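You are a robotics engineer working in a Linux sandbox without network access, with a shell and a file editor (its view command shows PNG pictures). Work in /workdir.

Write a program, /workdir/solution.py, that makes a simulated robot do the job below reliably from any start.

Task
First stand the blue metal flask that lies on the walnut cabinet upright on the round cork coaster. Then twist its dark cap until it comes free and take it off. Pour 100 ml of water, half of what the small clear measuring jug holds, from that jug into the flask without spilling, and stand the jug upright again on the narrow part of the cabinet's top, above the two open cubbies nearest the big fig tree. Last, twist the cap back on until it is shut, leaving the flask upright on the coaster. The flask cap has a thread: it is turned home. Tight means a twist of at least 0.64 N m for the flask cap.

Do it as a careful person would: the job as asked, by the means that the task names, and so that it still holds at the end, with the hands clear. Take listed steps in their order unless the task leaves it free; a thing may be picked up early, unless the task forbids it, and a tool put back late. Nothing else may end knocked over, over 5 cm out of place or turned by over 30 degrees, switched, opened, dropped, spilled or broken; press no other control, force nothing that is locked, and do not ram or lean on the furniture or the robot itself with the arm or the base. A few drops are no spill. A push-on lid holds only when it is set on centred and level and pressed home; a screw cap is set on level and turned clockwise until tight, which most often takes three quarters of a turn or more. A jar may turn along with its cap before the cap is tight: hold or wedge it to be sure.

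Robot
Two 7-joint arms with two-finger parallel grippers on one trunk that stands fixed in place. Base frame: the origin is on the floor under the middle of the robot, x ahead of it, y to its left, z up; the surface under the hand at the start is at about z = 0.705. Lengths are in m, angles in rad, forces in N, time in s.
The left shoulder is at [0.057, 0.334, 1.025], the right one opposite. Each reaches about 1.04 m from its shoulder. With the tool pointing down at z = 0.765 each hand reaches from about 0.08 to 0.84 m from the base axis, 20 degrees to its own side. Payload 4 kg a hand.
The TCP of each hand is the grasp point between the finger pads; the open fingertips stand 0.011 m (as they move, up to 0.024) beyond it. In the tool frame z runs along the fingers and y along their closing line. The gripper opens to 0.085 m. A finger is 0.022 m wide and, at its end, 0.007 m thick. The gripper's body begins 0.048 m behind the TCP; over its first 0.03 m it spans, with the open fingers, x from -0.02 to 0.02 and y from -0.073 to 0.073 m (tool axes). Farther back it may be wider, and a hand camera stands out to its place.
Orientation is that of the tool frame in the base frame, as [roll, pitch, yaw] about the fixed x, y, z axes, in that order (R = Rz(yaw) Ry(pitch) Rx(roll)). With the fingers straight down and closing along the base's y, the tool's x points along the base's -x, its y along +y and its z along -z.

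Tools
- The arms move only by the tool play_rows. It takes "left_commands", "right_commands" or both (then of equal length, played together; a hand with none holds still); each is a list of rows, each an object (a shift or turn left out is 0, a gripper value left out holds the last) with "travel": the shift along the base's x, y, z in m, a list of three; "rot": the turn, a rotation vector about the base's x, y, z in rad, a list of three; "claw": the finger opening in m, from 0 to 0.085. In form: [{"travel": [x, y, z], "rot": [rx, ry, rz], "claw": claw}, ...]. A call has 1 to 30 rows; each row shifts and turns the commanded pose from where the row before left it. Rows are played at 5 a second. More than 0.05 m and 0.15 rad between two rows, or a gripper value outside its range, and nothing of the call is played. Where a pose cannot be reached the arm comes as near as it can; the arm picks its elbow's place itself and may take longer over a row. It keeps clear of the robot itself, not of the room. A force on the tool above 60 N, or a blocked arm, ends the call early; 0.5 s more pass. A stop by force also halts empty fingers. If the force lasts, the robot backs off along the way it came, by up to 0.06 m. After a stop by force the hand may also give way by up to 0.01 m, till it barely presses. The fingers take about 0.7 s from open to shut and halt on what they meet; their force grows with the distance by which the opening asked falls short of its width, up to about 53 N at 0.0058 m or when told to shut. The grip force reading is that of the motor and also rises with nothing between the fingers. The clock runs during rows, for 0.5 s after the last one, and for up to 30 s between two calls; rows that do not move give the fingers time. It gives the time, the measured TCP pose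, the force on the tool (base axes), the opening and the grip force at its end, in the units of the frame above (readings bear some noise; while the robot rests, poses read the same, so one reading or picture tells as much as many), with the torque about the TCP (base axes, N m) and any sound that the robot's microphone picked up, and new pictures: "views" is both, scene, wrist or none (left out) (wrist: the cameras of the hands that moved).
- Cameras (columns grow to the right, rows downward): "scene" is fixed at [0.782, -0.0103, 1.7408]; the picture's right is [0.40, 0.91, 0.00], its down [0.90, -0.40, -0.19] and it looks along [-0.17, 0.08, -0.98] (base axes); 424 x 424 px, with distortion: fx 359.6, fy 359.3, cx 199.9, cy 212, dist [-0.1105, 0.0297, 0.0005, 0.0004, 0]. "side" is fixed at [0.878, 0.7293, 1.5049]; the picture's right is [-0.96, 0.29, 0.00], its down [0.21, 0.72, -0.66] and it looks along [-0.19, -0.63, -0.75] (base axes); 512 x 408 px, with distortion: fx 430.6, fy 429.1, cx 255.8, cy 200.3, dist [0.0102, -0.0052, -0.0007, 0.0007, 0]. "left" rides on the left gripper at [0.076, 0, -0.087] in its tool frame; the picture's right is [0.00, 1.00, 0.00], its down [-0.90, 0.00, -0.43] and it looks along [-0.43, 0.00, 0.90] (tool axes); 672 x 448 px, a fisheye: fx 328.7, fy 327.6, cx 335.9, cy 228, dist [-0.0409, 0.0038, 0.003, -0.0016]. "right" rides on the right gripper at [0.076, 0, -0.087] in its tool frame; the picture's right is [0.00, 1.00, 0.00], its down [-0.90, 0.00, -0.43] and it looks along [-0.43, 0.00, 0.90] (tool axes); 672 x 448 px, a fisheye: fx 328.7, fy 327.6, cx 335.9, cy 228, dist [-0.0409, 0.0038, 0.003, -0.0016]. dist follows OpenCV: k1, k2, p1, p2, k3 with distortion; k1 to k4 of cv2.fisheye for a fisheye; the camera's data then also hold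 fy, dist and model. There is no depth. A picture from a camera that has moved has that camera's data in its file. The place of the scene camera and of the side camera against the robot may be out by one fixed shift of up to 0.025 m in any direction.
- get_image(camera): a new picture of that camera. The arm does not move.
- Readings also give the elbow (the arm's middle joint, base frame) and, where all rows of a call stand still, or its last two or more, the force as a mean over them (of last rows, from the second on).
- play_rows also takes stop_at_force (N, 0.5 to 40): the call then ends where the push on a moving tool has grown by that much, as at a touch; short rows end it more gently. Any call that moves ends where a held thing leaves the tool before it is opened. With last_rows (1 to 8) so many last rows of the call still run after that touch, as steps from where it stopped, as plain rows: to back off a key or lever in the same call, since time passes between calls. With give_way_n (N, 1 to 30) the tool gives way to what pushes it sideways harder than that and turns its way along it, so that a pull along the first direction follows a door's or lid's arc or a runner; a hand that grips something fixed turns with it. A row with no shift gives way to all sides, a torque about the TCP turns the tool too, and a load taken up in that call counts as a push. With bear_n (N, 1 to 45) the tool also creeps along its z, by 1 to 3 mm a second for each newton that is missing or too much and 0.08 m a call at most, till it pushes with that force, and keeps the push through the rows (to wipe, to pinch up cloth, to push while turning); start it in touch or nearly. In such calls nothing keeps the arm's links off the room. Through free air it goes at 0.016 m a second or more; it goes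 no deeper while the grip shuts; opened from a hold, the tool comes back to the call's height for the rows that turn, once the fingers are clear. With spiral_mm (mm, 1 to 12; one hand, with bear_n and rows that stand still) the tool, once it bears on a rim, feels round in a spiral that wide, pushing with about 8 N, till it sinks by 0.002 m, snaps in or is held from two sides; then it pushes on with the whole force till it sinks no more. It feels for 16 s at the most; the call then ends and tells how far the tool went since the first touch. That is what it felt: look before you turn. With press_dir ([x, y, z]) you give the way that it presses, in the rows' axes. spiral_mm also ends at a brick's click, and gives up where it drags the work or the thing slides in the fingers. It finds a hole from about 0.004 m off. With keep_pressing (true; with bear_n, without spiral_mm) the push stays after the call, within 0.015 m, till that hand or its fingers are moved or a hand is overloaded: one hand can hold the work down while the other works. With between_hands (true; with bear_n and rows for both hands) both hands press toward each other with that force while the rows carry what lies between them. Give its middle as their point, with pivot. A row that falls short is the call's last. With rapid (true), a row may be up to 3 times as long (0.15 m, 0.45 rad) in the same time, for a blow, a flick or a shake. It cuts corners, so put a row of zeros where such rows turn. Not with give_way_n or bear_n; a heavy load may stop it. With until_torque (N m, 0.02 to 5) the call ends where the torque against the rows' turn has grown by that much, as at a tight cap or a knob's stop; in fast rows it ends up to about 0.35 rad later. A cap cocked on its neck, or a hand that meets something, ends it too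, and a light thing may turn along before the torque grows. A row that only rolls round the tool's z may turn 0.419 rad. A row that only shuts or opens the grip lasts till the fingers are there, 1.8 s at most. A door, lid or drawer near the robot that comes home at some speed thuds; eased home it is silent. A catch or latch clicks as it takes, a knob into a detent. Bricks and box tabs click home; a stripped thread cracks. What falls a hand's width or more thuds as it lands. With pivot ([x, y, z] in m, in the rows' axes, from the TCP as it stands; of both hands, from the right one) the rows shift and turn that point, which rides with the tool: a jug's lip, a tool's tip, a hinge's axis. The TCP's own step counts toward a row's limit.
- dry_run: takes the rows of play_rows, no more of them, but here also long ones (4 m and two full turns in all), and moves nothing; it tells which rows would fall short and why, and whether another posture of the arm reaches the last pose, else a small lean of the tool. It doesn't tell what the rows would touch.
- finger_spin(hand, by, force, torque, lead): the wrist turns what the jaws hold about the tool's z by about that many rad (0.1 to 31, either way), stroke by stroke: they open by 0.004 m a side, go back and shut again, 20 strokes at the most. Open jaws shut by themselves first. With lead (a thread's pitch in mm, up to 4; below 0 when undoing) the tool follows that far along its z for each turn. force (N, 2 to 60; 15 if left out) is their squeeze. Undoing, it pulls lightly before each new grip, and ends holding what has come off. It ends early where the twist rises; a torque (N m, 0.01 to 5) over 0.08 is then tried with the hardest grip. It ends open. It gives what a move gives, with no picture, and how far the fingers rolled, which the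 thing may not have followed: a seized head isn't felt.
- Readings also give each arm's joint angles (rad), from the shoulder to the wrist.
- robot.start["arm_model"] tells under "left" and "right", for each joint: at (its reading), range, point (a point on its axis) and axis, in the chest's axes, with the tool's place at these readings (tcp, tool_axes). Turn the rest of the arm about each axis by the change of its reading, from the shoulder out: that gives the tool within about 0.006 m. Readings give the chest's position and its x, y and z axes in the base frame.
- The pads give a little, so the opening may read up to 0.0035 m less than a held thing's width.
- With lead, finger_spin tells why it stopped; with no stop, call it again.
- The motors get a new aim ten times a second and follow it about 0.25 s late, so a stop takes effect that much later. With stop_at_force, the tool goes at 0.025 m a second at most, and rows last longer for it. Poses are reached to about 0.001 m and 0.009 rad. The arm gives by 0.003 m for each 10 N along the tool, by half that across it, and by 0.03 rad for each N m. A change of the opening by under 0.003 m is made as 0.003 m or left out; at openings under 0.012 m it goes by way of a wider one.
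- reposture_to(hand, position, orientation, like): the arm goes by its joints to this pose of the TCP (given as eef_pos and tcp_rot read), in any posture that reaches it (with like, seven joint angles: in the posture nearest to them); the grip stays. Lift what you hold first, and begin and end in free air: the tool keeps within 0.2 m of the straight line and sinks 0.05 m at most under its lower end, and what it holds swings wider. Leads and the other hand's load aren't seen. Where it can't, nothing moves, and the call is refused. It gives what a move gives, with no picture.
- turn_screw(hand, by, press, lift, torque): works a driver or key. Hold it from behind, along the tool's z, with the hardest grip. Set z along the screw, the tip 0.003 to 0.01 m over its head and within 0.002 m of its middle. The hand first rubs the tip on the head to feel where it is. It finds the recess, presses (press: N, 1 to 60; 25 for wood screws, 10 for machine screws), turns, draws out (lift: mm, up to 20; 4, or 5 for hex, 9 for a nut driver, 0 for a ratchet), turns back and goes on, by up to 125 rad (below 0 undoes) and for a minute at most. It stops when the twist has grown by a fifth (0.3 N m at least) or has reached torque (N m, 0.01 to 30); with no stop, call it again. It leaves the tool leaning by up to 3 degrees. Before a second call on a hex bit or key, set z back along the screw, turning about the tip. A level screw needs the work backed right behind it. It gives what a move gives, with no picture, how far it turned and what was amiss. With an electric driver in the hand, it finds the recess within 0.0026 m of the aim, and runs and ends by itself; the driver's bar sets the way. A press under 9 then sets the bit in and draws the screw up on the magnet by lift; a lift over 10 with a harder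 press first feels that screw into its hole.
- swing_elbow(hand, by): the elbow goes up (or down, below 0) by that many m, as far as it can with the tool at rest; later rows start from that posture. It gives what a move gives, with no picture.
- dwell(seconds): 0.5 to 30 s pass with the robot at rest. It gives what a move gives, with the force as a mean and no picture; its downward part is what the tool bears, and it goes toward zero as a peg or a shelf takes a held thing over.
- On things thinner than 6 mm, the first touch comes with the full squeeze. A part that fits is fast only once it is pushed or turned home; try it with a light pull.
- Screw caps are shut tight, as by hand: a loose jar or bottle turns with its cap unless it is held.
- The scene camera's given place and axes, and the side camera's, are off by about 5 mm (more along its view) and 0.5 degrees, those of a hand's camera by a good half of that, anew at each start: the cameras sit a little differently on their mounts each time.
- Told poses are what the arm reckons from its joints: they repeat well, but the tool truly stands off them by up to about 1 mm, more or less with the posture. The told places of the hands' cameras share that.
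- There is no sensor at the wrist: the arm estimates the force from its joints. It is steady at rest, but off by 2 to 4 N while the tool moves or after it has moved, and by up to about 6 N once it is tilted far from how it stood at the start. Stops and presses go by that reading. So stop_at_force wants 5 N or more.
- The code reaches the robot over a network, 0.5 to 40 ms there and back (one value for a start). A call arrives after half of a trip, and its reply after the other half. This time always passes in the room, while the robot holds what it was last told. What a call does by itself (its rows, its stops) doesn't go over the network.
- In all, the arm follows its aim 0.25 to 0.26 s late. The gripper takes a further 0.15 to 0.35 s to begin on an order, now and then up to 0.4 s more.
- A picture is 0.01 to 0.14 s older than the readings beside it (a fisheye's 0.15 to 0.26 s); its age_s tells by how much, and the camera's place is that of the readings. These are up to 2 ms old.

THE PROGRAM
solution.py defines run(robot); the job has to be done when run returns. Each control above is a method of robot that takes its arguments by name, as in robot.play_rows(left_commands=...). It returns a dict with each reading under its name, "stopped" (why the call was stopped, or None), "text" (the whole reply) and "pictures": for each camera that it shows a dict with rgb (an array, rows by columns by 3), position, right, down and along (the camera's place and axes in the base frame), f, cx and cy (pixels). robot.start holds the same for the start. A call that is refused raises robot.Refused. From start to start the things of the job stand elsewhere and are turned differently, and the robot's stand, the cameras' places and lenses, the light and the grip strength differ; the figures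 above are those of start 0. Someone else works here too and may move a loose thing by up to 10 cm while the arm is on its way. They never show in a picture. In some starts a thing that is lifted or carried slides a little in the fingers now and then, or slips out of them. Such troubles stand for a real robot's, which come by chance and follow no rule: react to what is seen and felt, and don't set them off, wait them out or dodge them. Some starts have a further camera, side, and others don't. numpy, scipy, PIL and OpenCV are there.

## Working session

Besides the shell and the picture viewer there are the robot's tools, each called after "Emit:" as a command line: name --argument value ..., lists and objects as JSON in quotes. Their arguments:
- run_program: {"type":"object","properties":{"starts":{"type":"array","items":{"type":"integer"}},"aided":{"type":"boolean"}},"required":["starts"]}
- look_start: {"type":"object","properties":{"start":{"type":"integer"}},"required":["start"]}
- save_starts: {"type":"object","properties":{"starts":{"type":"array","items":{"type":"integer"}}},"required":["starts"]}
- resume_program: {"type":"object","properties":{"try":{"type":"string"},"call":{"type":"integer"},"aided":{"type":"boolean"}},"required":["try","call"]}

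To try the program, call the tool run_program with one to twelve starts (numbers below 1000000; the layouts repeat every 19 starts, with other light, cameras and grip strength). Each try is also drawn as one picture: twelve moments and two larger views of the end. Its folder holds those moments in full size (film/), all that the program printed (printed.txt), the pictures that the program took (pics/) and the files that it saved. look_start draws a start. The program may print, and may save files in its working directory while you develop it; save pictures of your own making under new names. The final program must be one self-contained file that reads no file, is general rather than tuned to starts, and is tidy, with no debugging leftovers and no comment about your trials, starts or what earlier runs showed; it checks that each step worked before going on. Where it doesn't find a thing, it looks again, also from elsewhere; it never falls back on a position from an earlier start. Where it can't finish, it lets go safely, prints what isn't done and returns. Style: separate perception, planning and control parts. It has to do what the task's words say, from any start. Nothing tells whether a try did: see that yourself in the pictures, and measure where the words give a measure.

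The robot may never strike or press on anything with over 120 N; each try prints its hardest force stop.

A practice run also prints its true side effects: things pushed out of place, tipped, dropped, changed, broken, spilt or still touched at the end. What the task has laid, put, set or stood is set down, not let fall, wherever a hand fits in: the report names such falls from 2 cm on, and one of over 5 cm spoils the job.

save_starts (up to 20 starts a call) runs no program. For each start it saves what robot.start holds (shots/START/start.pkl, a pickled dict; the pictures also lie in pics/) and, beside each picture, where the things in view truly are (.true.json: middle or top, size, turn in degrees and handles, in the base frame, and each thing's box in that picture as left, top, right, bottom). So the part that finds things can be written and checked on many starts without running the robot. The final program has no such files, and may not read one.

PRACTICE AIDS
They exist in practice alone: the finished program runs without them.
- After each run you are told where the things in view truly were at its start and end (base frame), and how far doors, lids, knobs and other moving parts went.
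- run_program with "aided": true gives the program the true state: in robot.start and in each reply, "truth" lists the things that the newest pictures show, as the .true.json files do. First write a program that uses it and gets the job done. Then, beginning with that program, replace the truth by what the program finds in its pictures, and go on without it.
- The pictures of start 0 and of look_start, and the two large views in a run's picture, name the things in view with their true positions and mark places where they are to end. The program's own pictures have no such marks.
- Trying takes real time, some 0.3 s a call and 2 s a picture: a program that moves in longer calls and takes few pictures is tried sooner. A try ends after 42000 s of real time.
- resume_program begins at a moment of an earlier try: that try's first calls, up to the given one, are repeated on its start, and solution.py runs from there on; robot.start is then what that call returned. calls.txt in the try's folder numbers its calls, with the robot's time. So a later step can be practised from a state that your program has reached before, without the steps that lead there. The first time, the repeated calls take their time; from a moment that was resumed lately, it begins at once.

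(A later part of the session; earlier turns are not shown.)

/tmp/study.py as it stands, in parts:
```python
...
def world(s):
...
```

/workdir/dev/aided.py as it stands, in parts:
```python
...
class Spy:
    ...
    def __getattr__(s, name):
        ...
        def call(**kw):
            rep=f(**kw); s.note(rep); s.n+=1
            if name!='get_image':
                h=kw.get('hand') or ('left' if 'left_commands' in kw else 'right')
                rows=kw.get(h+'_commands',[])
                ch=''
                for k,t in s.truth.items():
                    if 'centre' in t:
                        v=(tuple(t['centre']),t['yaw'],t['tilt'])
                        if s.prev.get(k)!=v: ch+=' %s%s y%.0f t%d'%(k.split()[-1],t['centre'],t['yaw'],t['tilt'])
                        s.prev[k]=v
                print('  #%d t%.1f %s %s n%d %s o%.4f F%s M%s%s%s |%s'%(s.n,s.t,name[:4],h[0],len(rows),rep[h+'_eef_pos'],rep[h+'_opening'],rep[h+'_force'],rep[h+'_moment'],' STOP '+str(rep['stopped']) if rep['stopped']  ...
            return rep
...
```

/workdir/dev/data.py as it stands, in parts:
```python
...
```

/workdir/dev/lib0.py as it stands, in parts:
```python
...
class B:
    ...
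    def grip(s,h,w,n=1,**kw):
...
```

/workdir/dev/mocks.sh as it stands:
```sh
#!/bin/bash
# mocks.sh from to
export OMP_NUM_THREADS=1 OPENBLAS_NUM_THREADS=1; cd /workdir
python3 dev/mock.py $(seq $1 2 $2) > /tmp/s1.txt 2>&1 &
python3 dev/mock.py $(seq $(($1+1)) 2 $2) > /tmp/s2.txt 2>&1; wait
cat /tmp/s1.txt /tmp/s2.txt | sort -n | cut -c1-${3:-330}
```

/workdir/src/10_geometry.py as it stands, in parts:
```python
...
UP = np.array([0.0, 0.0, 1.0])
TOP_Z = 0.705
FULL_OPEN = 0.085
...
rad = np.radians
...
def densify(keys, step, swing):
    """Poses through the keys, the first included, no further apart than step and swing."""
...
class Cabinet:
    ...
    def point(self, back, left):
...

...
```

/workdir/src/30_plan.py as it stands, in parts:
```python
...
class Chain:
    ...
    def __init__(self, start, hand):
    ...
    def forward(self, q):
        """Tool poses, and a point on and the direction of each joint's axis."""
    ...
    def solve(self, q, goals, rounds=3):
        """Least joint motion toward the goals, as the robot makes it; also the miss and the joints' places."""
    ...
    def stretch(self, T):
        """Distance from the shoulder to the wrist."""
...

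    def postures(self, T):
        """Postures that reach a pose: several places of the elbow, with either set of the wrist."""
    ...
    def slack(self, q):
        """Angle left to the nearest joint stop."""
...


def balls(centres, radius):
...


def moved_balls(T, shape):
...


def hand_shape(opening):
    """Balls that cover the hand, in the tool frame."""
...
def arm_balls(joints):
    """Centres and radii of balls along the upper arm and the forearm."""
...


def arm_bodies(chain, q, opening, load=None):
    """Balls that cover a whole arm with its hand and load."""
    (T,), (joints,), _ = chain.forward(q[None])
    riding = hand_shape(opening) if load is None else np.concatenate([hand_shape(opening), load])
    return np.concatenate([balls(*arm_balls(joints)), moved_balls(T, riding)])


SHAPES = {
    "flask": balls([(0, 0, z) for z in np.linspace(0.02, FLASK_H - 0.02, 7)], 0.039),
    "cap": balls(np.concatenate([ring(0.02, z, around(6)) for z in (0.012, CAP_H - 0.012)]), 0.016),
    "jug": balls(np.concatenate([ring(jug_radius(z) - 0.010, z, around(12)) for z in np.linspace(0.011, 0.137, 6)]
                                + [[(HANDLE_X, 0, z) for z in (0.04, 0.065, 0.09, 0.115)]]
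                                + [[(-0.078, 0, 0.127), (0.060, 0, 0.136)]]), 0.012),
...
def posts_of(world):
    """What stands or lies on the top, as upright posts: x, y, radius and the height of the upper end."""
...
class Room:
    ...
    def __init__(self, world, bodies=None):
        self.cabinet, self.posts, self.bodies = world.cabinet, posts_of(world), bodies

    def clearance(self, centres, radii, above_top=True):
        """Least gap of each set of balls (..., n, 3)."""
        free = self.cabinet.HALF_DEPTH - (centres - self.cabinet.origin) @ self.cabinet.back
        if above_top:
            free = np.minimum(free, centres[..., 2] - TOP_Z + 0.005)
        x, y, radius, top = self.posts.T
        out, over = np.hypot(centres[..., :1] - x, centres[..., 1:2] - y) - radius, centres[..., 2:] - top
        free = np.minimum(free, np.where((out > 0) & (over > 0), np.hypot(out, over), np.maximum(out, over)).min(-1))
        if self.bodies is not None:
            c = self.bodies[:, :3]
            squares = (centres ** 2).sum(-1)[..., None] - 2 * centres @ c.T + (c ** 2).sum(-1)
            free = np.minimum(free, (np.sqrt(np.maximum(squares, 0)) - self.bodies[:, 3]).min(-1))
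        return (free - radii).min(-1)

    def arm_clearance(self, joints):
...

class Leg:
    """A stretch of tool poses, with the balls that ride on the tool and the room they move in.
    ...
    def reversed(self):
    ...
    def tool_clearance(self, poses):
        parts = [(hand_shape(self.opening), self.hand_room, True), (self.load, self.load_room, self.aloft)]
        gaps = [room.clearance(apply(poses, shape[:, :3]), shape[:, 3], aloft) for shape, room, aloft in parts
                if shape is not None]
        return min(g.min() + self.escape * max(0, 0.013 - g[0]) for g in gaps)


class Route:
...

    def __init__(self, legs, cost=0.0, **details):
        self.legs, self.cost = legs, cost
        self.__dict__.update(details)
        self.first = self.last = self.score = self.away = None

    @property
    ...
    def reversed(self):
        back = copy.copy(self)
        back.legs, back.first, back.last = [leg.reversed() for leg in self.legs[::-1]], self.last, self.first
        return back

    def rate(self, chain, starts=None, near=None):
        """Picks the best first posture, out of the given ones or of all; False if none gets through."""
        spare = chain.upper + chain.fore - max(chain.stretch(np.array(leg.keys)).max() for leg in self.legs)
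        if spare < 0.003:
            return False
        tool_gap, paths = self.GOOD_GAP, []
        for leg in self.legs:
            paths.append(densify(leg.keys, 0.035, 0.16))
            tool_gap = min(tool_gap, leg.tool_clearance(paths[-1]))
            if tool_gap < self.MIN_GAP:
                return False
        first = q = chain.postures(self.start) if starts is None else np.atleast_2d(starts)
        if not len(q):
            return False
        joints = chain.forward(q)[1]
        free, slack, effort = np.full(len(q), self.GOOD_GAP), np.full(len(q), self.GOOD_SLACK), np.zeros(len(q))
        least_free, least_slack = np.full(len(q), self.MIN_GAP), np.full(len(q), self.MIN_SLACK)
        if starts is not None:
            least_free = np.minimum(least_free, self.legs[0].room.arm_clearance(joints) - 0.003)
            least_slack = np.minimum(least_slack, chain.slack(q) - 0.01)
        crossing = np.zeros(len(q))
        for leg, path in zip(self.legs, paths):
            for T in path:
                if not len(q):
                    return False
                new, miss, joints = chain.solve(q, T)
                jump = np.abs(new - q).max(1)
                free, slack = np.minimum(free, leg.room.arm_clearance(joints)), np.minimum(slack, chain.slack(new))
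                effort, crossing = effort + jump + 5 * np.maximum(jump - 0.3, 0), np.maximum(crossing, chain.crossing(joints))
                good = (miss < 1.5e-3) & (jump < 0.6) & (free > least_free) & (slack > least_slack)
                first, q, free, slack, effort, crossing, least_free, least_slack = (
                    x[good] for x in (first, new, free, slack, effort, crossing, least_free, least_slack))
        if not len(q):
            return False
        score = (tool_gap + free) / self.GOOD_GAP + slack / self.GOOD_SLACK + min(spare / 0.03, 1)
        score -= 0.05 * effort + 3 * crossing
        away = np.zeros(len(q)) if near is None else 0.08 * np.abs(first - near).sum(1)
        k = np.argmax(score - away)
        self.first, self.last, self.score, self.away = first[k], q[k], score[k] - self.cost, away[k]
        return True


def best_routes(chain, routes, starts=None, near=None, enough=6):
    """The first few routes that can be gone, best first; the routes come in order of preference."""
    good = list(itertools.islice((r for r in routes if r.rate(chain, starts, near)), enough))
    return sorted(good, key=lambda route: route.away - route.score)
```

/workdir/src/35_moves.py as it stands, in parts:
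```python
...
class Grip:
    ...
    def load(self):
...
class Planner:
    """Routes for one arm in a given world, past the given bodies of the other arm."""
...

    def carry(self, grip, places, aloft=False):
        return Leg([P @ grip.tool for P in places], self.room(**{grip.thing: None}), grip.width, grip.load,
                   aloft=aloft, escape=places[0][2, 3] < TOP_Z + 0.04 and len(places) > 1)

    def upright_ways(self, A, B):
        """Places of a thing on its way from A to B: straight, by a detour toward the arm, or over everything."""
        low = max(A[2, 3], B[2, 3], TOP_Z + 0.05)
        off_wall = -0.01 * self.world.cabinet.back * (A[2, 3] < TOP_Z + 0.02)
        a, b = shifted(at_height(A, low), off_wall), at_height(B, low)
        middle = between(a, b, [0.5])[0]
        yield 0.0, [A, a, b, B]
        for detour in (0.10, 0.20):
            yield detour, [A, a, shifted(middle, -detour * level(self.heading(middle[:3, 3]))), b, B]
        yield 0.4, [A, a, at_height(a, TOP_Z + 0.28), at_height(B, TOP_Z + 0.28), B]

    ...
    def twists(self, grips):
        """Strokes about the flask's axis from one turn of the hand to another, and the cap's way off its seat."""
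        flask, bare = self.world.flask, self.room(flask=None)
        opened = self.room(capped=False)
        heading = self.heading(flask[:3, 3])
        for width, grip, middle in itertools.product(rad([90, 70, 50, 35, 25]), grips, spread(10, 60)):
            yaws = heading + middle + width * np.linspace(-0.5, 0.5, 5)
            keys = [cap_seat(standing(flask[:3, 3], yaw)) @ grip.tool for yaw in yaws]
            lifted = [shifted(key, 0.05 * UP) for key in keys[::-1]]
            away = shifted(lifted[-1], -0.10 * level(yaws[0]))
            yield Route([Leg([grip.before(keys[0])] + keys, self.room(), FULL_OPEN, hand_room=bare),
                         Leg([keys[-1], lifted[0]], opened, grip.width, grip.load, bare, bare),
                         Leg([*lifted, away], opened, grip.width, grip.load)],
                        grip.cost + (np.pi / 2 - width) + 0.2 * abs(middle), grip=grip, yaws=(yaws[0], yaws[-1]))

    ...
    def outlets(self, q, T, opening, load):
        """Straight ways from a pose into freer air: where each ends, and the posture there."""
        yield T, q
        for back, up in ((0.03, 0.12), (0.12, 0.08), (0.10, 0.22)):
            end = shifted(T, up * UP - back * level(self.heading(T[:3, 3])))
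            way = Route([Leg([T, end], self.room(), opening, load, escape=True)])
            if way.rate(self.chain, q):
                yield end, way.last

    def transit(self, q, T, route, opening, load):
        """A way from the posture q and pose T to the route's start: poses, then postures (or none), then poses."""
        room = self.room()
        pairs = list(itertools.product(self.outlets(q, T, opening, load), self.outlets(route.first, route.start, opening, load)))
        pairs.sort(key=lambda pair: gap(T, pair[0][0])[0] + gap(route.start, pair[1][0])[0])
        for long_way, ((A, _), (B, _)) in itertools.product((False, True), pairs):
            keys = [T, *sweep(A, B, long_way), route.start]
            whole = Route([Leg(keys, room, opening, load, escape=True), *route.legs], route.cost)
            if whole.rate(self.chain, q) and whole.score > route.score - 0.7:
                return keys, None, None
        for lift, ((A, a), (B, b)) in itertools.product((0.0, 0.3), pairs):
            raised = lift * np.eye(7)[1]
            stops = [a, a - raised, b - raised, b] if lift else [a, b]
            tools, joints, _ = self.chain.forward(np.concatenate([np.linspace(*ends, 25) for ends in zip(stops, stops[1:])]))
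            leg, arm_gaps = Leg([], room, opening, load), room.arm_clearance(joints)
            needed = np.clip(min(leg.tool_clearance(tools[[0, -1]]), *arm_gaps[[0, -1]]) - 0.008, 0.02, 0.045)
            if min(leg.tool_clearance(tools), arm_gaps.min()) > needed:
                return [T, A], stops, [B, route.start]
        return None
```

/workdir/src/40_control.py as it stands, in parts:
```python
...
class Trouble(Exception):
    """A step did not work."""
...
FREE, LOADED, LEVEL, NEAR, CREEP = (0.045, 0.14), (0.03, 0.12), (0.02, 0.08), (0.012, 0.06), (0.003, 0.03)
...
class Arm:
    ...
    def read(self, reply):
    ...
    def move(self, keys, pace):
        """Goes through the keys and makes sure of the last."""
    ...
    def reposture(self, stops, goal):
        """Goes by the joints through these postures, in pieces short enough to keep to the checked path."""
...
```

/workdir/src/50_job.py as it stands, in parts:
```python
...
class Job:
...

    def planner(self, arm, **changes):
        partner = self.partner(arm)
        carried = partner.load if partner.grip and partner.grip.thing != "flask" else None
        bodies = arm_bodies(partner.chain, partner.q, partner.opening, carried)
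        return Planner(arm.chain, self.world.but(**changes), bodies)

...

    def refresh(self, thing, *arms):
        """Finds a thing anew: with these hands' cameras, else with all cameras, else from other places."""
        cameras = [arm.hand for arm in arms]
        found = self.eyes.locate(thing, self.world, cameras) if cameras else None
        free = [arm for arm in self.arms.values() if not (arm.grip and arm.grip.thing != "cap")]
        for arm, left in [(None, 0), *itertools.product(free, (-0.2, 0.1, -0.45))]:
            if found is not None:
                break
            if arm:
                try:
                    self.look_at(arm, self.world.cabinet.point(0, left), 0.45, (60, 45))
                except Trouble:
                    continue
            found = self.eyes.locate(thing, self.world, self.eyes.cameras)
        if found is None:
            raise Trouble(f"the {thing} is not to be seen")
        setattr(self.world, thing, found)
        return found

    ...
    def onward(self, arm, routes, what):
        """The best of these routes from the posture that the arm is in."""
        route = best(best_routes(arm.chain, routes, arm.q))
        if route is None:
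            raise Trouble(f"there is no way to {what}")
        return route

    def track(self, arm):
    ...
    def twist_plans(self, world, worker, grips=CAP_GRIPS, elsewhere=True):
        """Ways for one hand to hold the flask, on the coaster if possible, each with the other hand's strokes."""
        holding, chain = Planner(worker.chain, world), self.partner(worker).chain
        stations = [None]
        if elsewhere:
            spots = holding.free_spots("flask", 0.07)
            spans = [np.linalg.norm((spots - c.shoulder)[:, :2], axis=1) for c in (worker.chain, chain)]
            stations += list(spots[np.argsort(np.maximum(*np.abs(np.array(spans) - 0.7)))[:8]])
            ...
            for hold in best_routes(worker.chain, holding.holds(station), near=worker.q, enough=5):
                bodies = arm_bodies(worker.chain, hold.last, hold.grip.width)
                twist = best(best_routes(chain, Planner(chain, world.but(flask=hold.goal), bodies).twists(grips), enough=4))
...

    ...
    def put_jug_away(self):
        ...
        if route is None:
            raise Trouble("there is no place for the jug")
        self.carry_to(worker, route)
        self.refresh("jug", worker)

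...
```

Emit:
run_program --starts '[19,21,24]' --aided true

```text
start 19: the program crashed; ended at 2 s after 1 calls; force stops 0; side effects: none; picture: runs/011_start19/film.png
truly, at the start (base frame, m): vacuum flask middle [0.763, 0.182, 0.738], turned 96.0 degrees; coaster middle [0.683, 0.012, 0.708], turned -175.0 degrees; measuring jug middle [0.743, -0.153, 0.777], turned 179.0 degrees; narrow walnut top top [0.81, 0.169, 0.705], turned -90.0 degrees; flask cap middle [0.664, 0.173, 0.738], turned 96.0 degrees
truly, at the end (base frame, m): vacuum flask middle [0.763, 0.182, 0.738], turned 96.0 degrees; coaster middle [0.683, 0.012, 0.708], turned -175.0 degrees; measuring jug middle [0.743, -0.153, 0.777], turned 179.0 degrees; narrow walnut top top [0.81, 0.169, 0.705], turned -90.0 degrees; dark cloth middle [0.804, -0.403, 0.721], its own corners [[0.784, -0.383, 0.706], [0.733, -0.44, 0.721], [0.861, -0.51, 0.706], [0.863, -0.363, 0.706]], 37% lying open; flask cap middle [0.664, 0.173, 0.738], turned 96.0 degrees
  look 0 start ['scene', 'right', 'left', 'side']
real 2 s
Traceback (most recent call last):
  File "solution.py", line 1286, in run
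    try: _run(Spy(robot))
         ~~~~^^^^^^^^^^^^
  File "solution.py", line 1224, in run
    job.run()
    ~~~~~~~^^
  File "solution.py", line 873, in run
    self.survey()
    ~~~~~~~~~~~^^
  File "solution.py", line 1008, in survey
    self.look_at(arm, jug + 0.08 * UP, 0.30, (65, 55, 45))
    ~~~~~~~~~~~~^^^^^^^^^^^^^^^^^^^^^^^^^^^^^^^^^^^^^^^^^^
  File "solution.py", line 914, in look_at
    self.travel(arm, best_routes(arm.chain, looks, near=arm.q, enough=10))
    ~~~~~~~~~~~^^^^^^^^^^^^^^^^^^^^^^^^^^^^^^^^^^^^^^^^^^^^^^^^^^^^^^^^^^^
  File "solution.py", line 905, in travel
    arm.move(out, pace)
    ~~~~~~~~^^^^^^^^^^^
  File "solution.py", line 802, in move
    stopped = self.play(paced([self.aim, *keys], pace))
  File "solution.py", line 791, in play
    stopped = self.call("play_rows", **{self.hand + "_commands": rows}, **options)
  File "solution.py", line 768, in call
    reply = getattr(self.robot, control)(**arguments)
  File "solution.py", line 1249, in call
    v=(tuple(t['centre']),t['yaw'],t['tilt'])
                          ~^^^^^^^
KeyError: 'yaw'

start 21: the program crashed; ended at 5 s after 1 calls; force stops 0; side effects: none; picture: runs/011_start21/film.png
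truly, at the start (base frame, m): vacuum flask middle [0.863, 0.132, 0.738], turned 96.0 degrees; coaster middle [0.775, -0.007, 0.708], turned -19.0 degrees; measuring jug middle [0.975, -0.073, 0.777], turned 116.0 degrees; narrow walnut top top [0.91, 0.118, 0.705], turned -90.0 degrees; flask cap middle [0.764, 0.122, 0.738], turned 96.0 degrees
truly, at the end (base frame, m): vacuum flask middle [0.863, 0.132, 0.738], turned 96.0 degrees; coaster middle [0.775, -0.007, 0.708], turned -19.0 degrees; measuring jug middle [0.975, -0.073, 0.777], turned 116.0 degrees; narrow walnut top top [0.91, 0.118, 0.705], turned -90.0 degrees; flask cap middle [0.764, 0.122, 0.738], turned 96.0 degrees; dark cloth middle [0.904, -0.453, 0.721], its own corners [[0.883, -0.433, 0.706], [0.833, -0.49, 0.721], [0.961, -0.56, 0.706], [0.963, -0.413, 0.706]], 37% lying open; sports bottle middle [0.91, -0.096, 0.533], turned -90.0 degrees
  look 0 start ['scene', 'right', 'left', 'side']
real 5 s
Traceback (most recent call last):
  File "solution.py", line 1286, in run
    try: _run(Spy(robot))
         ~~~~^^^^^^^^^^^^
  File "solution.py", line 1224, in run
    job.run()
    ~~~~~~~^^
  File "solution.py", line 873, in run
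    self.survey()
    ~~~~~~~~~~~^^
  File "solution.py", line 1008, in survey
    self.look_at(arm, jug + 0.08 * UP, 0.30, (65, 55, 45))
    ~~~~~~~~~~~~^^^^^^^^^^^^^^^^^^^^^^^^^^^^^^^^^^^^^^^^^^
  File "solution.py", line 914, in look_at
    self.travel(arm, best_routes(arm.chain, looks, near=arm.q, enough=10))
    ~~~~~~~~~~~^^^^^^^^^^^^^^^^^^^^^^^^^^^^^^^^^^^^^^^^^^^^^^^^^^^^^^^^^^^
  File "solution.py", line 905, in travel
    arm.move(out, pace)
    ~~~~~~~~^^^^^^^^^^^
  File "solution.py", line 802, in move
    stopped = self.play(paced([self.aim, *keys], pace))
  File "solution.py", line 791, in play
    stopped = self.call("play_rows", **{self.hand + "_commands": rows}, **options)
  File "solution.py", line 768, in call
    reply = getattr(self.robot, control)(**arguments)
  File "solution.py", line 1249, in call
    v=(tuple(t['centre']),t['yaw'],t['tilt'])
                          ~^^^^^^^
KeyError: 'yaw'

start 24: the program crashed; ended at 2 s after 1 calls; force stops 0; side effects: none; picture: runs/011_start24/film.png
truly, at the start (base frame, m): vacuum flask middle [0.813, 0.182, 0.738], turned 96.0 degrees; coaster middle [0.864, 0.033, 0.708], turned 110.0 degrees; measuring jug middle [0.803, -0.155, 0.777], turned 75.0 degrees; narrow walnut top top [0.86, 0.169, 0.705], turned -90.0 degrees; flask cap middle [0.714, 0.173, 0.738], turned 96.0 degrees
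truly, at the end (base frame, m): vacuum flask middle [0.813, 0.182, 0.738], turned 96.0 degrees; coaster middle [0.864, 0.033, 0.708], turned 110.0 degrees; measuring jug middle [0.803, -0.155, 0.777], turned 75.0 degrees; narrow walnut top top [0.86, 0.169, 0.705], turned -90.0 degrees; dark cloth middle [0.854, -0.403, 0.721], its own corners [[0.834, -0.383, 0.706], [0.783, -0.44, 0.721], [0.911, -0.51, 0.706], [0.913, -0.363, 0.706]], 37% lying open; flask cap middle [0.714, 0.173, 0.738], turned 96.0 degrees
  look 0 start ['scene', 'right', 'left', 'side']
real 2 s
Traceback (most recent call last):
  File "solution.py", line 1286, in run
    try: _run(Spy(robot))
         ~~~~^^^^^^^^^^^^
  File "solution.py", line 1224, in run
    job.run()
    ~~~~~~~^^
  File "solution.py", line 873, in run
    self.survey()
    ~~~~~~~~~~~^^
  File "solution.py", line 1008, in survey
    self.look_at(arm, jug + 0.08 * UP, 0.30, (65, 55, 45))
    ~~~~~~~~~~~~^^^^^^^^^^^^^^^^^^^^^^^^^^^^^^^^^^^^^^^^^^
  File "solution.py", line 914, in look_at
    self.travel(arm, best_routes(arm.chain, looks, near=arm.q, enough=10))
    ~~~~~~~~~~~^^^^^^^^^^^^^^^^^^^^^^^^^^^^^^^^^^^^^^^^^^^^^^^^^^^^^^^^^^^
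  File "solution.py", line 905, in travel
    arm.move(out, pace)
    ~~~~~~~~^^^^^^^^^^^
  File "solution.py", line 802, in move
    stopped = self.play(paced([self.aim, *keys], pace))
  File "solution.py", line 791, in play
    stopped = self.call("play_rows", **{self.hand + "_commands": rows}, **options)
  File "solution.py", line 768, in call
    reply = getattr(self.robot, control)(**arguments)
  File "solution.py", line 1249, in call
    v=(tuple(t['centre']),t['yaw'],t['tilt'])
                          ~^^^^^^^
KeyError: 'yaw'
```

```bash
cd /workdir && python3 - <<'E'
p='/workdir/dev/aided.py'; s=open(p).read()
s=s.replace("v=(tuple(t['centre']),t['yaw'],t['tilt'])","v=(tuple(t['centre']),t.get('yaw',0),t.get('tilt',0))").replace("t['centre'],t['yaw'],t['tilt'])","t['centre'],v[1],v[2])")
open(p,'w').write(s)
E
python3 dev/mock.py -v 6 | cut -c1-170 | grep -B6 -m1 "open_flask:"; python3 dev/mock.py -v 8 | cut -c1-190 | grep -B5 -m1 "pour:";  python3 dev/mock.py -v 12 | cut -c1-190 | grep -B5 -m1 "open_flask:"
```

```text
  #107 t172.0 play l n4 [0.9708, -0.0701, 0.9185] o0.0650 F[0, 0, 0] M[0, 0, 0] | cap[0.98, -0.0792, 0.9101] y0 t0
  #108 t173.3 play l n4 [0.9708, -0.0701, 0.9254] o0.0650 F[0, 0, 0] M[0, 0, 0] | cap[0.9808, -0.0756, 0.9174] y0 t0
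pull 0.0 0.0 -4.4444444445068676e-05
turned 399.99999999999983
  #109 t175.0 play l n6 [0.9708, -0.0701, 0.9704] o0.0650 F[0, 0, 0] M[0, 0, 0] | cap[0.9808, -0.0755, 0.9624] y0 t0
  #110 t176.5 play l n5 [0.9709, -0.0701, 0.9705] o0.0650 F[0, 0, 0] M[0, 0, 0] | cap[0.9809, -0.0755, 0.9624] y0 t0
open_flask: the left hand did not get where it should: out of reach
  #70 t140.7 repo r n0 [0.8321, -0.2057, 1.129] o0.0850 F[0, 0, 0] M[0, 0, 0] |
  #71 t142.6 play r n7 [0.9308, -0.1898, 0.909] o0.0850 F[0, 0, 0] M[0, 0, 0] |
  #72 t144.3 play r n1 [0.9308, -0.1898, 0.909] o0.0400 F[0, 0, 0] M[0, 0, 0] |
  #74 t146.4 play r n8 [0.9308, -0.1898, 0.839] o0.0400 F[0, 0, 0] M[0, 0, 0] |
  #75 t148.1 play r n1 [0.9308, -0.1898, 0.839] o0.0072 F[0, 0, 0] M[0, 0, 0] |
pour: there is no way to move the jug
  #18 t37.5 play l n10 [0.585, 0.7183, 0.8842] o0.0850 F[0, 0, 0] M[0, 0, 0] |
  #20 t41.5 repo l n0 [0.5573, 0.7013, 0.9118] o0.0850 F[0, 0, 0] M[0, 0, 0] |
  #21 t43.0 play l n5 [0.5813, 0.7193, 0.7918] o0.0850 F[0, 0, 0] M[0, 0, 0] |
  #23 t45.5 play l n10 [0.6761, 0.695, 0.771] o0.0850 F[0, 0, 0] M[0, 0, 0] |
  #24 t47.2 play l n1 [0.6761, 0.695, 0.771] o0.0650 F[0, 0, 0] M[0, 0, 0] |
open_flask: there is no way to where both hands reach
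```

```bash
cd /workdir && sed -i "s/|%s'%(s.n,s.t/q%s |%s'%(s.n,s.t/; s/for k in rep if 'sound' in k),ch))/for k in rep if 'sound' in k),np.round(rep[h+'_joint angles'],2).tolist(),ch))/; s/M%s%s%s q%s/M%s%s%s q%s/" dev/aided.py && grep -n "print('  #" dev/aided.py | cut -c1-200; python3 dev/mock.py -v 6 | cut -c1-190 | grep -B62 -m1 "open_flask:" | grep -v " n1 " | cut -c1-50,80-190
```

```text
24:                print('  #%d t%.1f %s %s n%d %s o%.4f F%s M%s%s%s q%s |%s'%(s.n,s.t,name[:4],h[0],len(rows),rep[h+'_eef_pos'],rep[h+'_opening'],rep[h+'_force'],rep[h+'_moment'],' STOP '+str(rep['st
  #55 t95.2 play l n4 [0.9709, -0.0701, 0.9151] o0[0.15, 1.52, -1.19, 0.47, 1.01, 0.23, 0.2] |
  #57 t98.2 play l n4 [0.9709, -0.0701, 0.9154] o0[0.59, 1.37, 0.43, 0.5, 0.65, 0.2, -1.14] | cap[0.9709, -0.0701, 0.9118] y0 t0
  #59 t101.2 play l n4 [0.9709, -0.0701, 0.9154] oq[0.15, 1.54, -1.28, 0.47, 1.15, 0.25, 0.15] |
  #61 t104.2 play l n4 [0.9709, -0.0701, 0.9157] oq[0.53, 1.36, 0.15, 0.5, 1.13, 0.26, -1.36] | cap[0.9709, -0.0701, 0.9121] y0 t0
  #63 t107.2 play l n4 [0.9709, -0.0701, 0.9157] oq[0.14, 1.55, -1.35, 0.47, 1.25, 0.27, 0.12] |
  #65 t110.2 play l n4 [0.9709, -0.0701, 0.9159] oq[0.43, 1.39, -0.38, 0.48, 1.7, 0.4, -1.43] | cap[0.9709, -0.0701, 0.9124] y0 t0
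  #66 t111.5 play l n4 [0.9709, -0.0701, 0.9229] o q[0.42, 1.38, -0.39, 0.48, 1.68, 0.4, -1.4] |
pull 0.0 -8.0 -4.444444444462459e-05
  #67 t112.8 play l n4 [0.9709, -0.0701, 0.9159] oq[0.43, 1.39, -0.38, 0.48, 1.7, 0.4, -1.43] |
  #69 t115.8 play l n4 [0.9709, -0.0701, 0.9159] oq[0.14, 1.55, -1.35, 0.47, 1.25, 0.27, 0.12] |
  #71 t118.8 play l n4 [0.9709, -0.0701, 0.9162] oq[0.42, 1.39, -0.41, 0.48, 1.72, 0.41, -1.43] | cap[0.9709, -0.0701, 0.9127] y0 t0
  #73 t121.8 play l n4 [0.9709, -0.0701, 0.9162] oq[0.14, 1.54, -1.32, 0.47, 1.21, 0.26, 0.13] |
  #75 t124.8 play l n4 [0.9709, -0.0701, 0.9165] oq[0.46, 1.37, -0.18, 0.49, 1.5, 0.34, -1.43] | cap[0.9709, -0.0701, 0.913] y0 t0
  #77 t127.8 play l n4 [0.9709, -0.0701, 0.9165] oq[0.33, 1.36, 0.04, 0.49, 1.78, -0.31, -1.73] |
  #79 t130.8 play l n4 [0.9709, -0.0701, 0.9168] oq[0.49, 1.37, -0.05, 0.49, 1.37, 0.31, -1.41] | cap[0.9709, -0.0701, 0.9132] y0 t0
  #80 t132.1 play l n4 [0.9709, -0.0701, 0.9238] o q[0.49, 1.36, -0.07, 0.49, 1.35, 0.32, -1.39] |
pull 0.0 -8.0 2.2222222221812693e-05
  #81 t133.4 play l n4 [0.9709, -0.0701, 0.9168] oq[0.49, 1.37, -0.05, 0.49, 1.37, 0.31, -1.41] |
  #83 t136.4 play l n4 [0.9709, -0.0701, 0.9168] oq[0.32, 1.36, -0.0, 0.49, 1.84, -0.3, -1.74] |
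  #85 t139.4 play l n4 [0.9708, -0.0702, 0.9171] oq[0.73, 1.5, 1.35, 0.52, 1.89, -0.3, -3.05] | cap[0.9702, -0.0734, 0.9131] y0 t0
  #87 t142.4 play l n4 [0.9709, -0.0701, 0.917] o0[0.5, 1.42, 0.9, 0.52, 1.06, -0.54, -1.82] |
  #89 t145.4 play l n4 [0.9708, -0.0701, 0.9174] oq[0.73, 1.51, 1.37, 0.52, 1.86, -0.3, -3.05] | cap[0.9707, -0.0762, 0.9127] y0 t0
  #91 t148.4 play l n4 [0.9709, -0.0701, 0.9173] oq[0.51, 1.43, 0.93, 0.52, 1.04, -0.55, -1.83] |
  #93 t151.4 play l n4 [0.9708, -0.0701, 0.9176] oq[0.73, 1.51, 1.37, 0.52, 1.85, -0.3, -3.05] | cap[0.9723, -0.0786, 0.912] y0 t0
  #94 t152.7 play l n4 [0.9708, -0.0701, 0.9246] o q[0.74, 1.53, 1.51, 0.52, 1.7, -0.36, -3.05] | cap[0.9724, -0.0782, 0.9121] y0 t0
pull 0.0 -8.0 -1.1111111111627991e-05
  #95 t154.0 play l n4 [0.9708, -0.0701, 0.9176] oq[0.74, 1.55, 1.56, 0.52, 1.65, -0.36, -3.05] |
  #97 t157.0 play l n4 [0.9709, -0.0701, 0.9176] oq[0.54, 1.48, 1.21, 0.52, 0.84, -0.62, -1.92] |
  #99 t160.0 play l n4 [0.9708, -0.0701, 0.9179] oq[0.74, 1.53, 1.46, 0.52, 1.76, -0.33, -3.05] | cap[0.9747, -0.0796, 0.9114] y0 t0
  #101 t163.0 play l n4 [0.9709, -0.0701, 0.9179]  q[0.53, 1.45, 1.07, 0.52, 0.94, -0.58, -1.87] |
  #103 t166.0 play l n4 [0.9708, -0.0701, 0.9182]  q[0.74, 1.52, 1.41, 0.52, 1.81, -0.32, -3.05] | cap[0.9774, -0.08, 0.9106] y0 t0
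  #105 t169.0 play l n4 [0.9709, -0.0701, 0.9182]  q[0.52, 1.43, 0.99, 0.52, 0.99, -0.57, -1.85] |
  #107 t172.0 play l n4 [0.9708, -0.0701, 0.9185]  q[0.73, 1.51, 1.39, 0.52, 1.83, -0.31, -3.05] | cap[0.98, -0.0792, 0.9101] y0 t0
  #108 t173.3 play l n4 [0.9708, -0.0701, 0.9254]  q[0.74, 1.53, 1.52, 0.52, 1.69, -0.36, -3.05] | cap[0.9808, -0.0756, 0.9174] y0 t0
pull 0.0 0.0 -4.4444444445068676e-05
turned 399.99999999999983
  #109 t175.0 play l n6 [0.9708, -0.0701, 0.9704]  q[0.73, 1.48, 1.6, 0.5, 1.66, -0.44, -3.05] | cap[0.9808, -0.0755, 0.9624] y0 t0
  #110 t176.5 play l n5 [0.9709, -0.0701, 0.9705]  q[0.73, 1.49, 1.63, 0.5, 1.64, -0.45, -3.05] | cap[0.9809, -0.0755, 0.9624] y0 t0
open_flask: the left hand did not get where it sho
```

```bash
cd /workdir && python3 - <<'E'
p='/workdir/src/30_plan.py'; s=open(p).read()
a=s.index('    def rate(self, chain'); b=s.index('def best_routes')
s=s[:a]+'''    def rate(self, chain, starts=None, near=None):
        """Picks the best first posture, out of the given ones or of all; False if none gets through."""
        spare = chain.upper + chain.fore - max(chain.stretch(np.array(leg.keys)).max() for leg in self.legs)
        if spare < 0.003:
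            return False
        tool_gap, paths = self.GOOD_GAP, []
        for leg in self.legs:
            paths.append(densify(leg.keys, 0.035, 0.16))
            tool_gap = min(tool_gap, leg.tool_clearance(paths[-1]))
            if tool_gap < self.MIN_GAP:
                return False
        q = chain.postures(self.start) if starts is None else np.atleast_2d(starts)
        if not len(q):
            return False
        trace, gaps, fits = [q], [self.legs[0].room.arm_clearance(chain.forward(q)[1])], np.ones(len(q), bool)
        crossing = np.zeros(len(q))
        for leg, path in zip(self.legs, paths):
            for T in path:
                q, miss, joints = chain.solve(q, T)
                fits &= (miss < 1.5e-3) & (np.abs(q - trace[-1]).max(1) < 0.6)
                if not fits.any():
                    return False
                crossing = np.maximum(crossing, chain.crossing(joints))
                trace.append(q)
                gaps.append(leg.room.arm_clearance(joints))
        trace, gaps = np.array(trace), np.array(gaps)
        slacks, jumps, bend = chain.slack(trace), np.abs(np.diff(trace, axis=0)).max(2), np.abs(trace[..., 5]).min(0)
        begun = starts is not None
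        fits &= gaps.min(0) > np.minimum(self.MIN_GAP, gaps[0] - 0.003 if begun else 1)
        fits &= slacks.min(0) > np.minimum(self.MIN_SLACK, slacks[0] - 0.01 if begun else 1)
        fits &= bend >= self.least_bend
        if not fits.any():
            return False
        score = ((tool_gap + np.minimum(gaps.min(0), self.GOOD_GAP)) / self.GOOD_GAP + min(spare / 0.03, 1)
                 + np.minimum(slacks.min(0) / self.GOOD_SLACK, 1) - np.maximum(0.4 - bend, 0) - 3 * crossing
                 - 0.05 * (jumps + 5 * np.maximum(jumps - 0.3, 0)).sum(0))
        away = np.zeros(len(q)) if near is None else 0.08 * np.abs(trace[0] - near).sum(1)
        k = np.argmax(np.where(fits, score - away, -np.inf))
        self.postures, self.score, self.away = trace[:, k], score[k] - self.cost, away[k]
        return True


'''+s[b:]
s=s.replace('''    def __init__(self, legs, cost=0.0, **details):
        self.legs, self.cost = legs, cost
        self.__dict__.update(details)
        self.first = self.last = self.score = self.away = None
''','''    def __init__(self, legs, cost=0.0, least_bend=0.0, **details):
        self.legs, self.cost, self.least_bend = legs, cost, least_bend
        self.__dict__.update(details)
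        self.postures = self.score = self.away = None
''')
s=s.replace("back.legs, back.first, back.last = [leg.reversed() for leg in self.legs[::-1]], self.last, self.first","back.legs, back.postures = [leg.reversed() for leg in self.legs[::-1]], self.postures[::-1]")
s=s.replace('''def arm_bodies(chain, q, opening, load=None):
    """Balls that cover a whole arm with its hand and load."""
    (T,), (joints,), _ = chain.forward(q[None])
    riding = hand_shape(opening) if load is None else np.concatenate([hand_shape(opening), load])
    return np.concatenate([balls(*arm_balls(joints)), moved_balls(T, riding)])''','''def arm_bodies(chain, postures, opening, load=None):
    """Balls that cover a whole arm with its hand and load, in one posture or in several."""
    tools, joints, _ = chain.forward(np.atleast_2d(postures))
    riding = hand_shape(opening) if load is None else np.concatenate([hand_shape(opening), load])
    return np.concatenate([part for T, j in zip(tools, joints) for part in (balls(*arm_balls(j)), moved_balls(T, riding))])''')
s=s.replace('''        self.cabinet, self.posts, self.bodies = world.cabinet, posts_of(world), bodies
''','''        self.cabinet, self.posts, self.bodies = world.cabinet, posts_of(world), bodies
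        self.wall = world.cabinet.HALF_DEPTH
''')
s=s.replace("free = self.cabinet.HALF_DEPTH - (centres","free = self.wall - (centres")
s=s.replace("self.escape * max(0, 0.013 - g[0])","self.escape * np.clip(0.013 - g[0], 0, 0.015)")
open(p,'w').write(s)

p='/workdir/src/35_moves.py'; s=open(p).read()
a=s.index('    def carry(self'); b=s.index('    def upright_ways')
s=s[:a]+'''    def carry(self, grip, places, aloft=False):
        """A thing that stands right at the wall may be lifted along it."""
        room, load_room, cabinet = self.room(**{grip.thing: None}), self.room(**{grip.thing: None}), self.world.cabinet
        from_top = places[0][2, 3] < TOP_Z + 0.04 and len(places) > 1
        if from_top:
            shape = moved_balls(places[0], SHAPES[grip.thing])
            load_room.wall = max(room.wall, ((shape[:, :3] - cabinet.origin) @ cabinet.back + shape[:, 3]).max() + 0.013)
        return Leg([P @ grip.tool for P in places], room, grip.width, grip.load, None, load_room, aloft, from_top)

'''+s[b:]
s=s.replace("grip.cost + (np.pi / 2 - width) + 0.2 * abs(middle), grip=grip","grip.cost + (np.pi / 2 - width) + 0.2 * abs(middle), 0.25, grip=grip")
s=s.replace("way.last","way.postures[-1]").replace("route.first","route.postures[0]")
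open(p,'w').write(s)

p='/workdir/src/50_job.py'; s=open(p).read()
s=s.replace("hold.last","hold.postures[-1]")
a=s.index('    def planner(self'); b=s.index('    def refresh(')
s=s[:a]+'''    def planner(self, arm, past_partner=False):
        """Plans leave out the other arm, which makes way, unless it is at work or they are to go past it."""
        partner = self.partner(arm)
        if not past_partner and not (partner.grip and partner.grip.thing != "cap"):
            return Planner(arm.chain, self.world)
        carried = partner.load if partner.grip and partner.grip.thing != "flask" else None
        return Planner(arm.chain, self.world, arm_bodies(partner.chain, partner.q, partner.opening, carried))

    def make_way(self, arm, route):
        """Sends the other arm aside if this arm's route comes near it."""
        partner = self.partner(arm)
        if partner.grip and partner.grip.thing != "cap":
            return
        swept = arm_bodies(arm.chain, route.postures[::3], FULL_OPEN, route.legs[-1].load)
        own = arm_bodies(partner.chain, partner.q, partner.opening, partner.load)
        if (np.linalg.norm(own[:, None, :3] - swept[:, :3], axis=2) - own[:, 3:] - swept[:, 3]).min() < 0.06:
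            self.stand_by(partner, swept)

    def travel(self, arm, routes, make_way=True):
        """Goes to the start of the first of these routes to which there is a way."""
        for route in routes:
            if make_way:
                self.make_way(arm, route)
            way = self.planner(arm, True).transit(arm.q, arm.aim, route, arm.opening, arm.load)
            if way:
                (out, postures, back), pace = way, LOADED if arm.grip else FREE
                arm.move(out, pace)
                if postures:
                    arm.reposture(postures, back[0])
                    arm.move(back, pace)
                return route
        raise Trouble(f"the {arm.hand} hand finds no way")

    def look_at(self, arm, target, distances, dips, outward=0.0, keep_off=None):
        planner = self.planner(arm, True)
        if keep_off is not None:
            planner.bodies = np.concatenate([planner.bodies, keep_off + [0, 0, 0, 0.05]])
        looks = itertools.chain(*(planner.looks(target, d, dips, outward, arm.opening, arm.load) for d in distances))
        self.travel(arm, best_routes(arm.chain, looks, near=arm.q, enough=10), False)

    def stand_by(self, arm, keep_off=None):
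        """Takes a hand out of the way, to where its camera sees the coaster and what stands on it."""
        reach = np.linalg.norm(self.world.coaster[:2] - arm.chain.shoulder[:2])
        distances = max(0.5, reach - 0.5) + np.array([0, 0.12, 0.25, 0.4])
        self.look_at(arm, self.world.coaster, distances, (48, 38, 58, 28), rad(45), keep_off)

'''+s[b:]
s=s.replace("point(0, left), 0.45, (60, 45))","point(0, left), (0.45, 0.6), (60, 45))").replace("jug + 0.08 * UP, 0.30, (65, 55, 45))","jug + 0.08 * UP, (0.30, 0.38), (65, 55, 45))")
s=s.replace('''            raise Trouble(f"there is no way to {what}")
''','''            raise Trouble(f"there is no way to {what}")
        self.make_way(arm, route)
''')
s=s.replace('''            raise Trouble("there is no place for the jug")
''','''            raise Trouble("there is no place for the jug")
        self.make_way(worker, route)
''')
open(p,'w').write(s)
E
sed -i 's/r.first/r.postures[0]/g' dev/why.py; dev/mocks.sh 0 18
```

```text
0 sim 316 real 18 repo 18 []
1 sim 337 real 15 repo 8 []
2 sim 289 real 17 repo 8 []
3 sim 355 real 18 repo 14 []
4 sim 362 real 19 repo 14 []
5 sim 300 real 12 repo 10 []
6 sim 445 real 10 repo 7 []
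7 sim 302 real 18 repo 10 []
8 sim 318 real 17 repo 13 []
9 sim 339 real 10 repo 8 []
10 sim 424 real 13 repo 11 []
11 sim 297 real 11 repo 9 []
12 sim 360 real 31 repo 13 []
13 sim 308 real 15 repo 8 []
14 sim 300 real 16 repo 10 []
15 sim 311 real 18 repo 12 []
16 sim 269 real 15 repo 10 []
17 sim 315 real 12 repo 13 []
18 sim 282 real 14 repo 12 []
```

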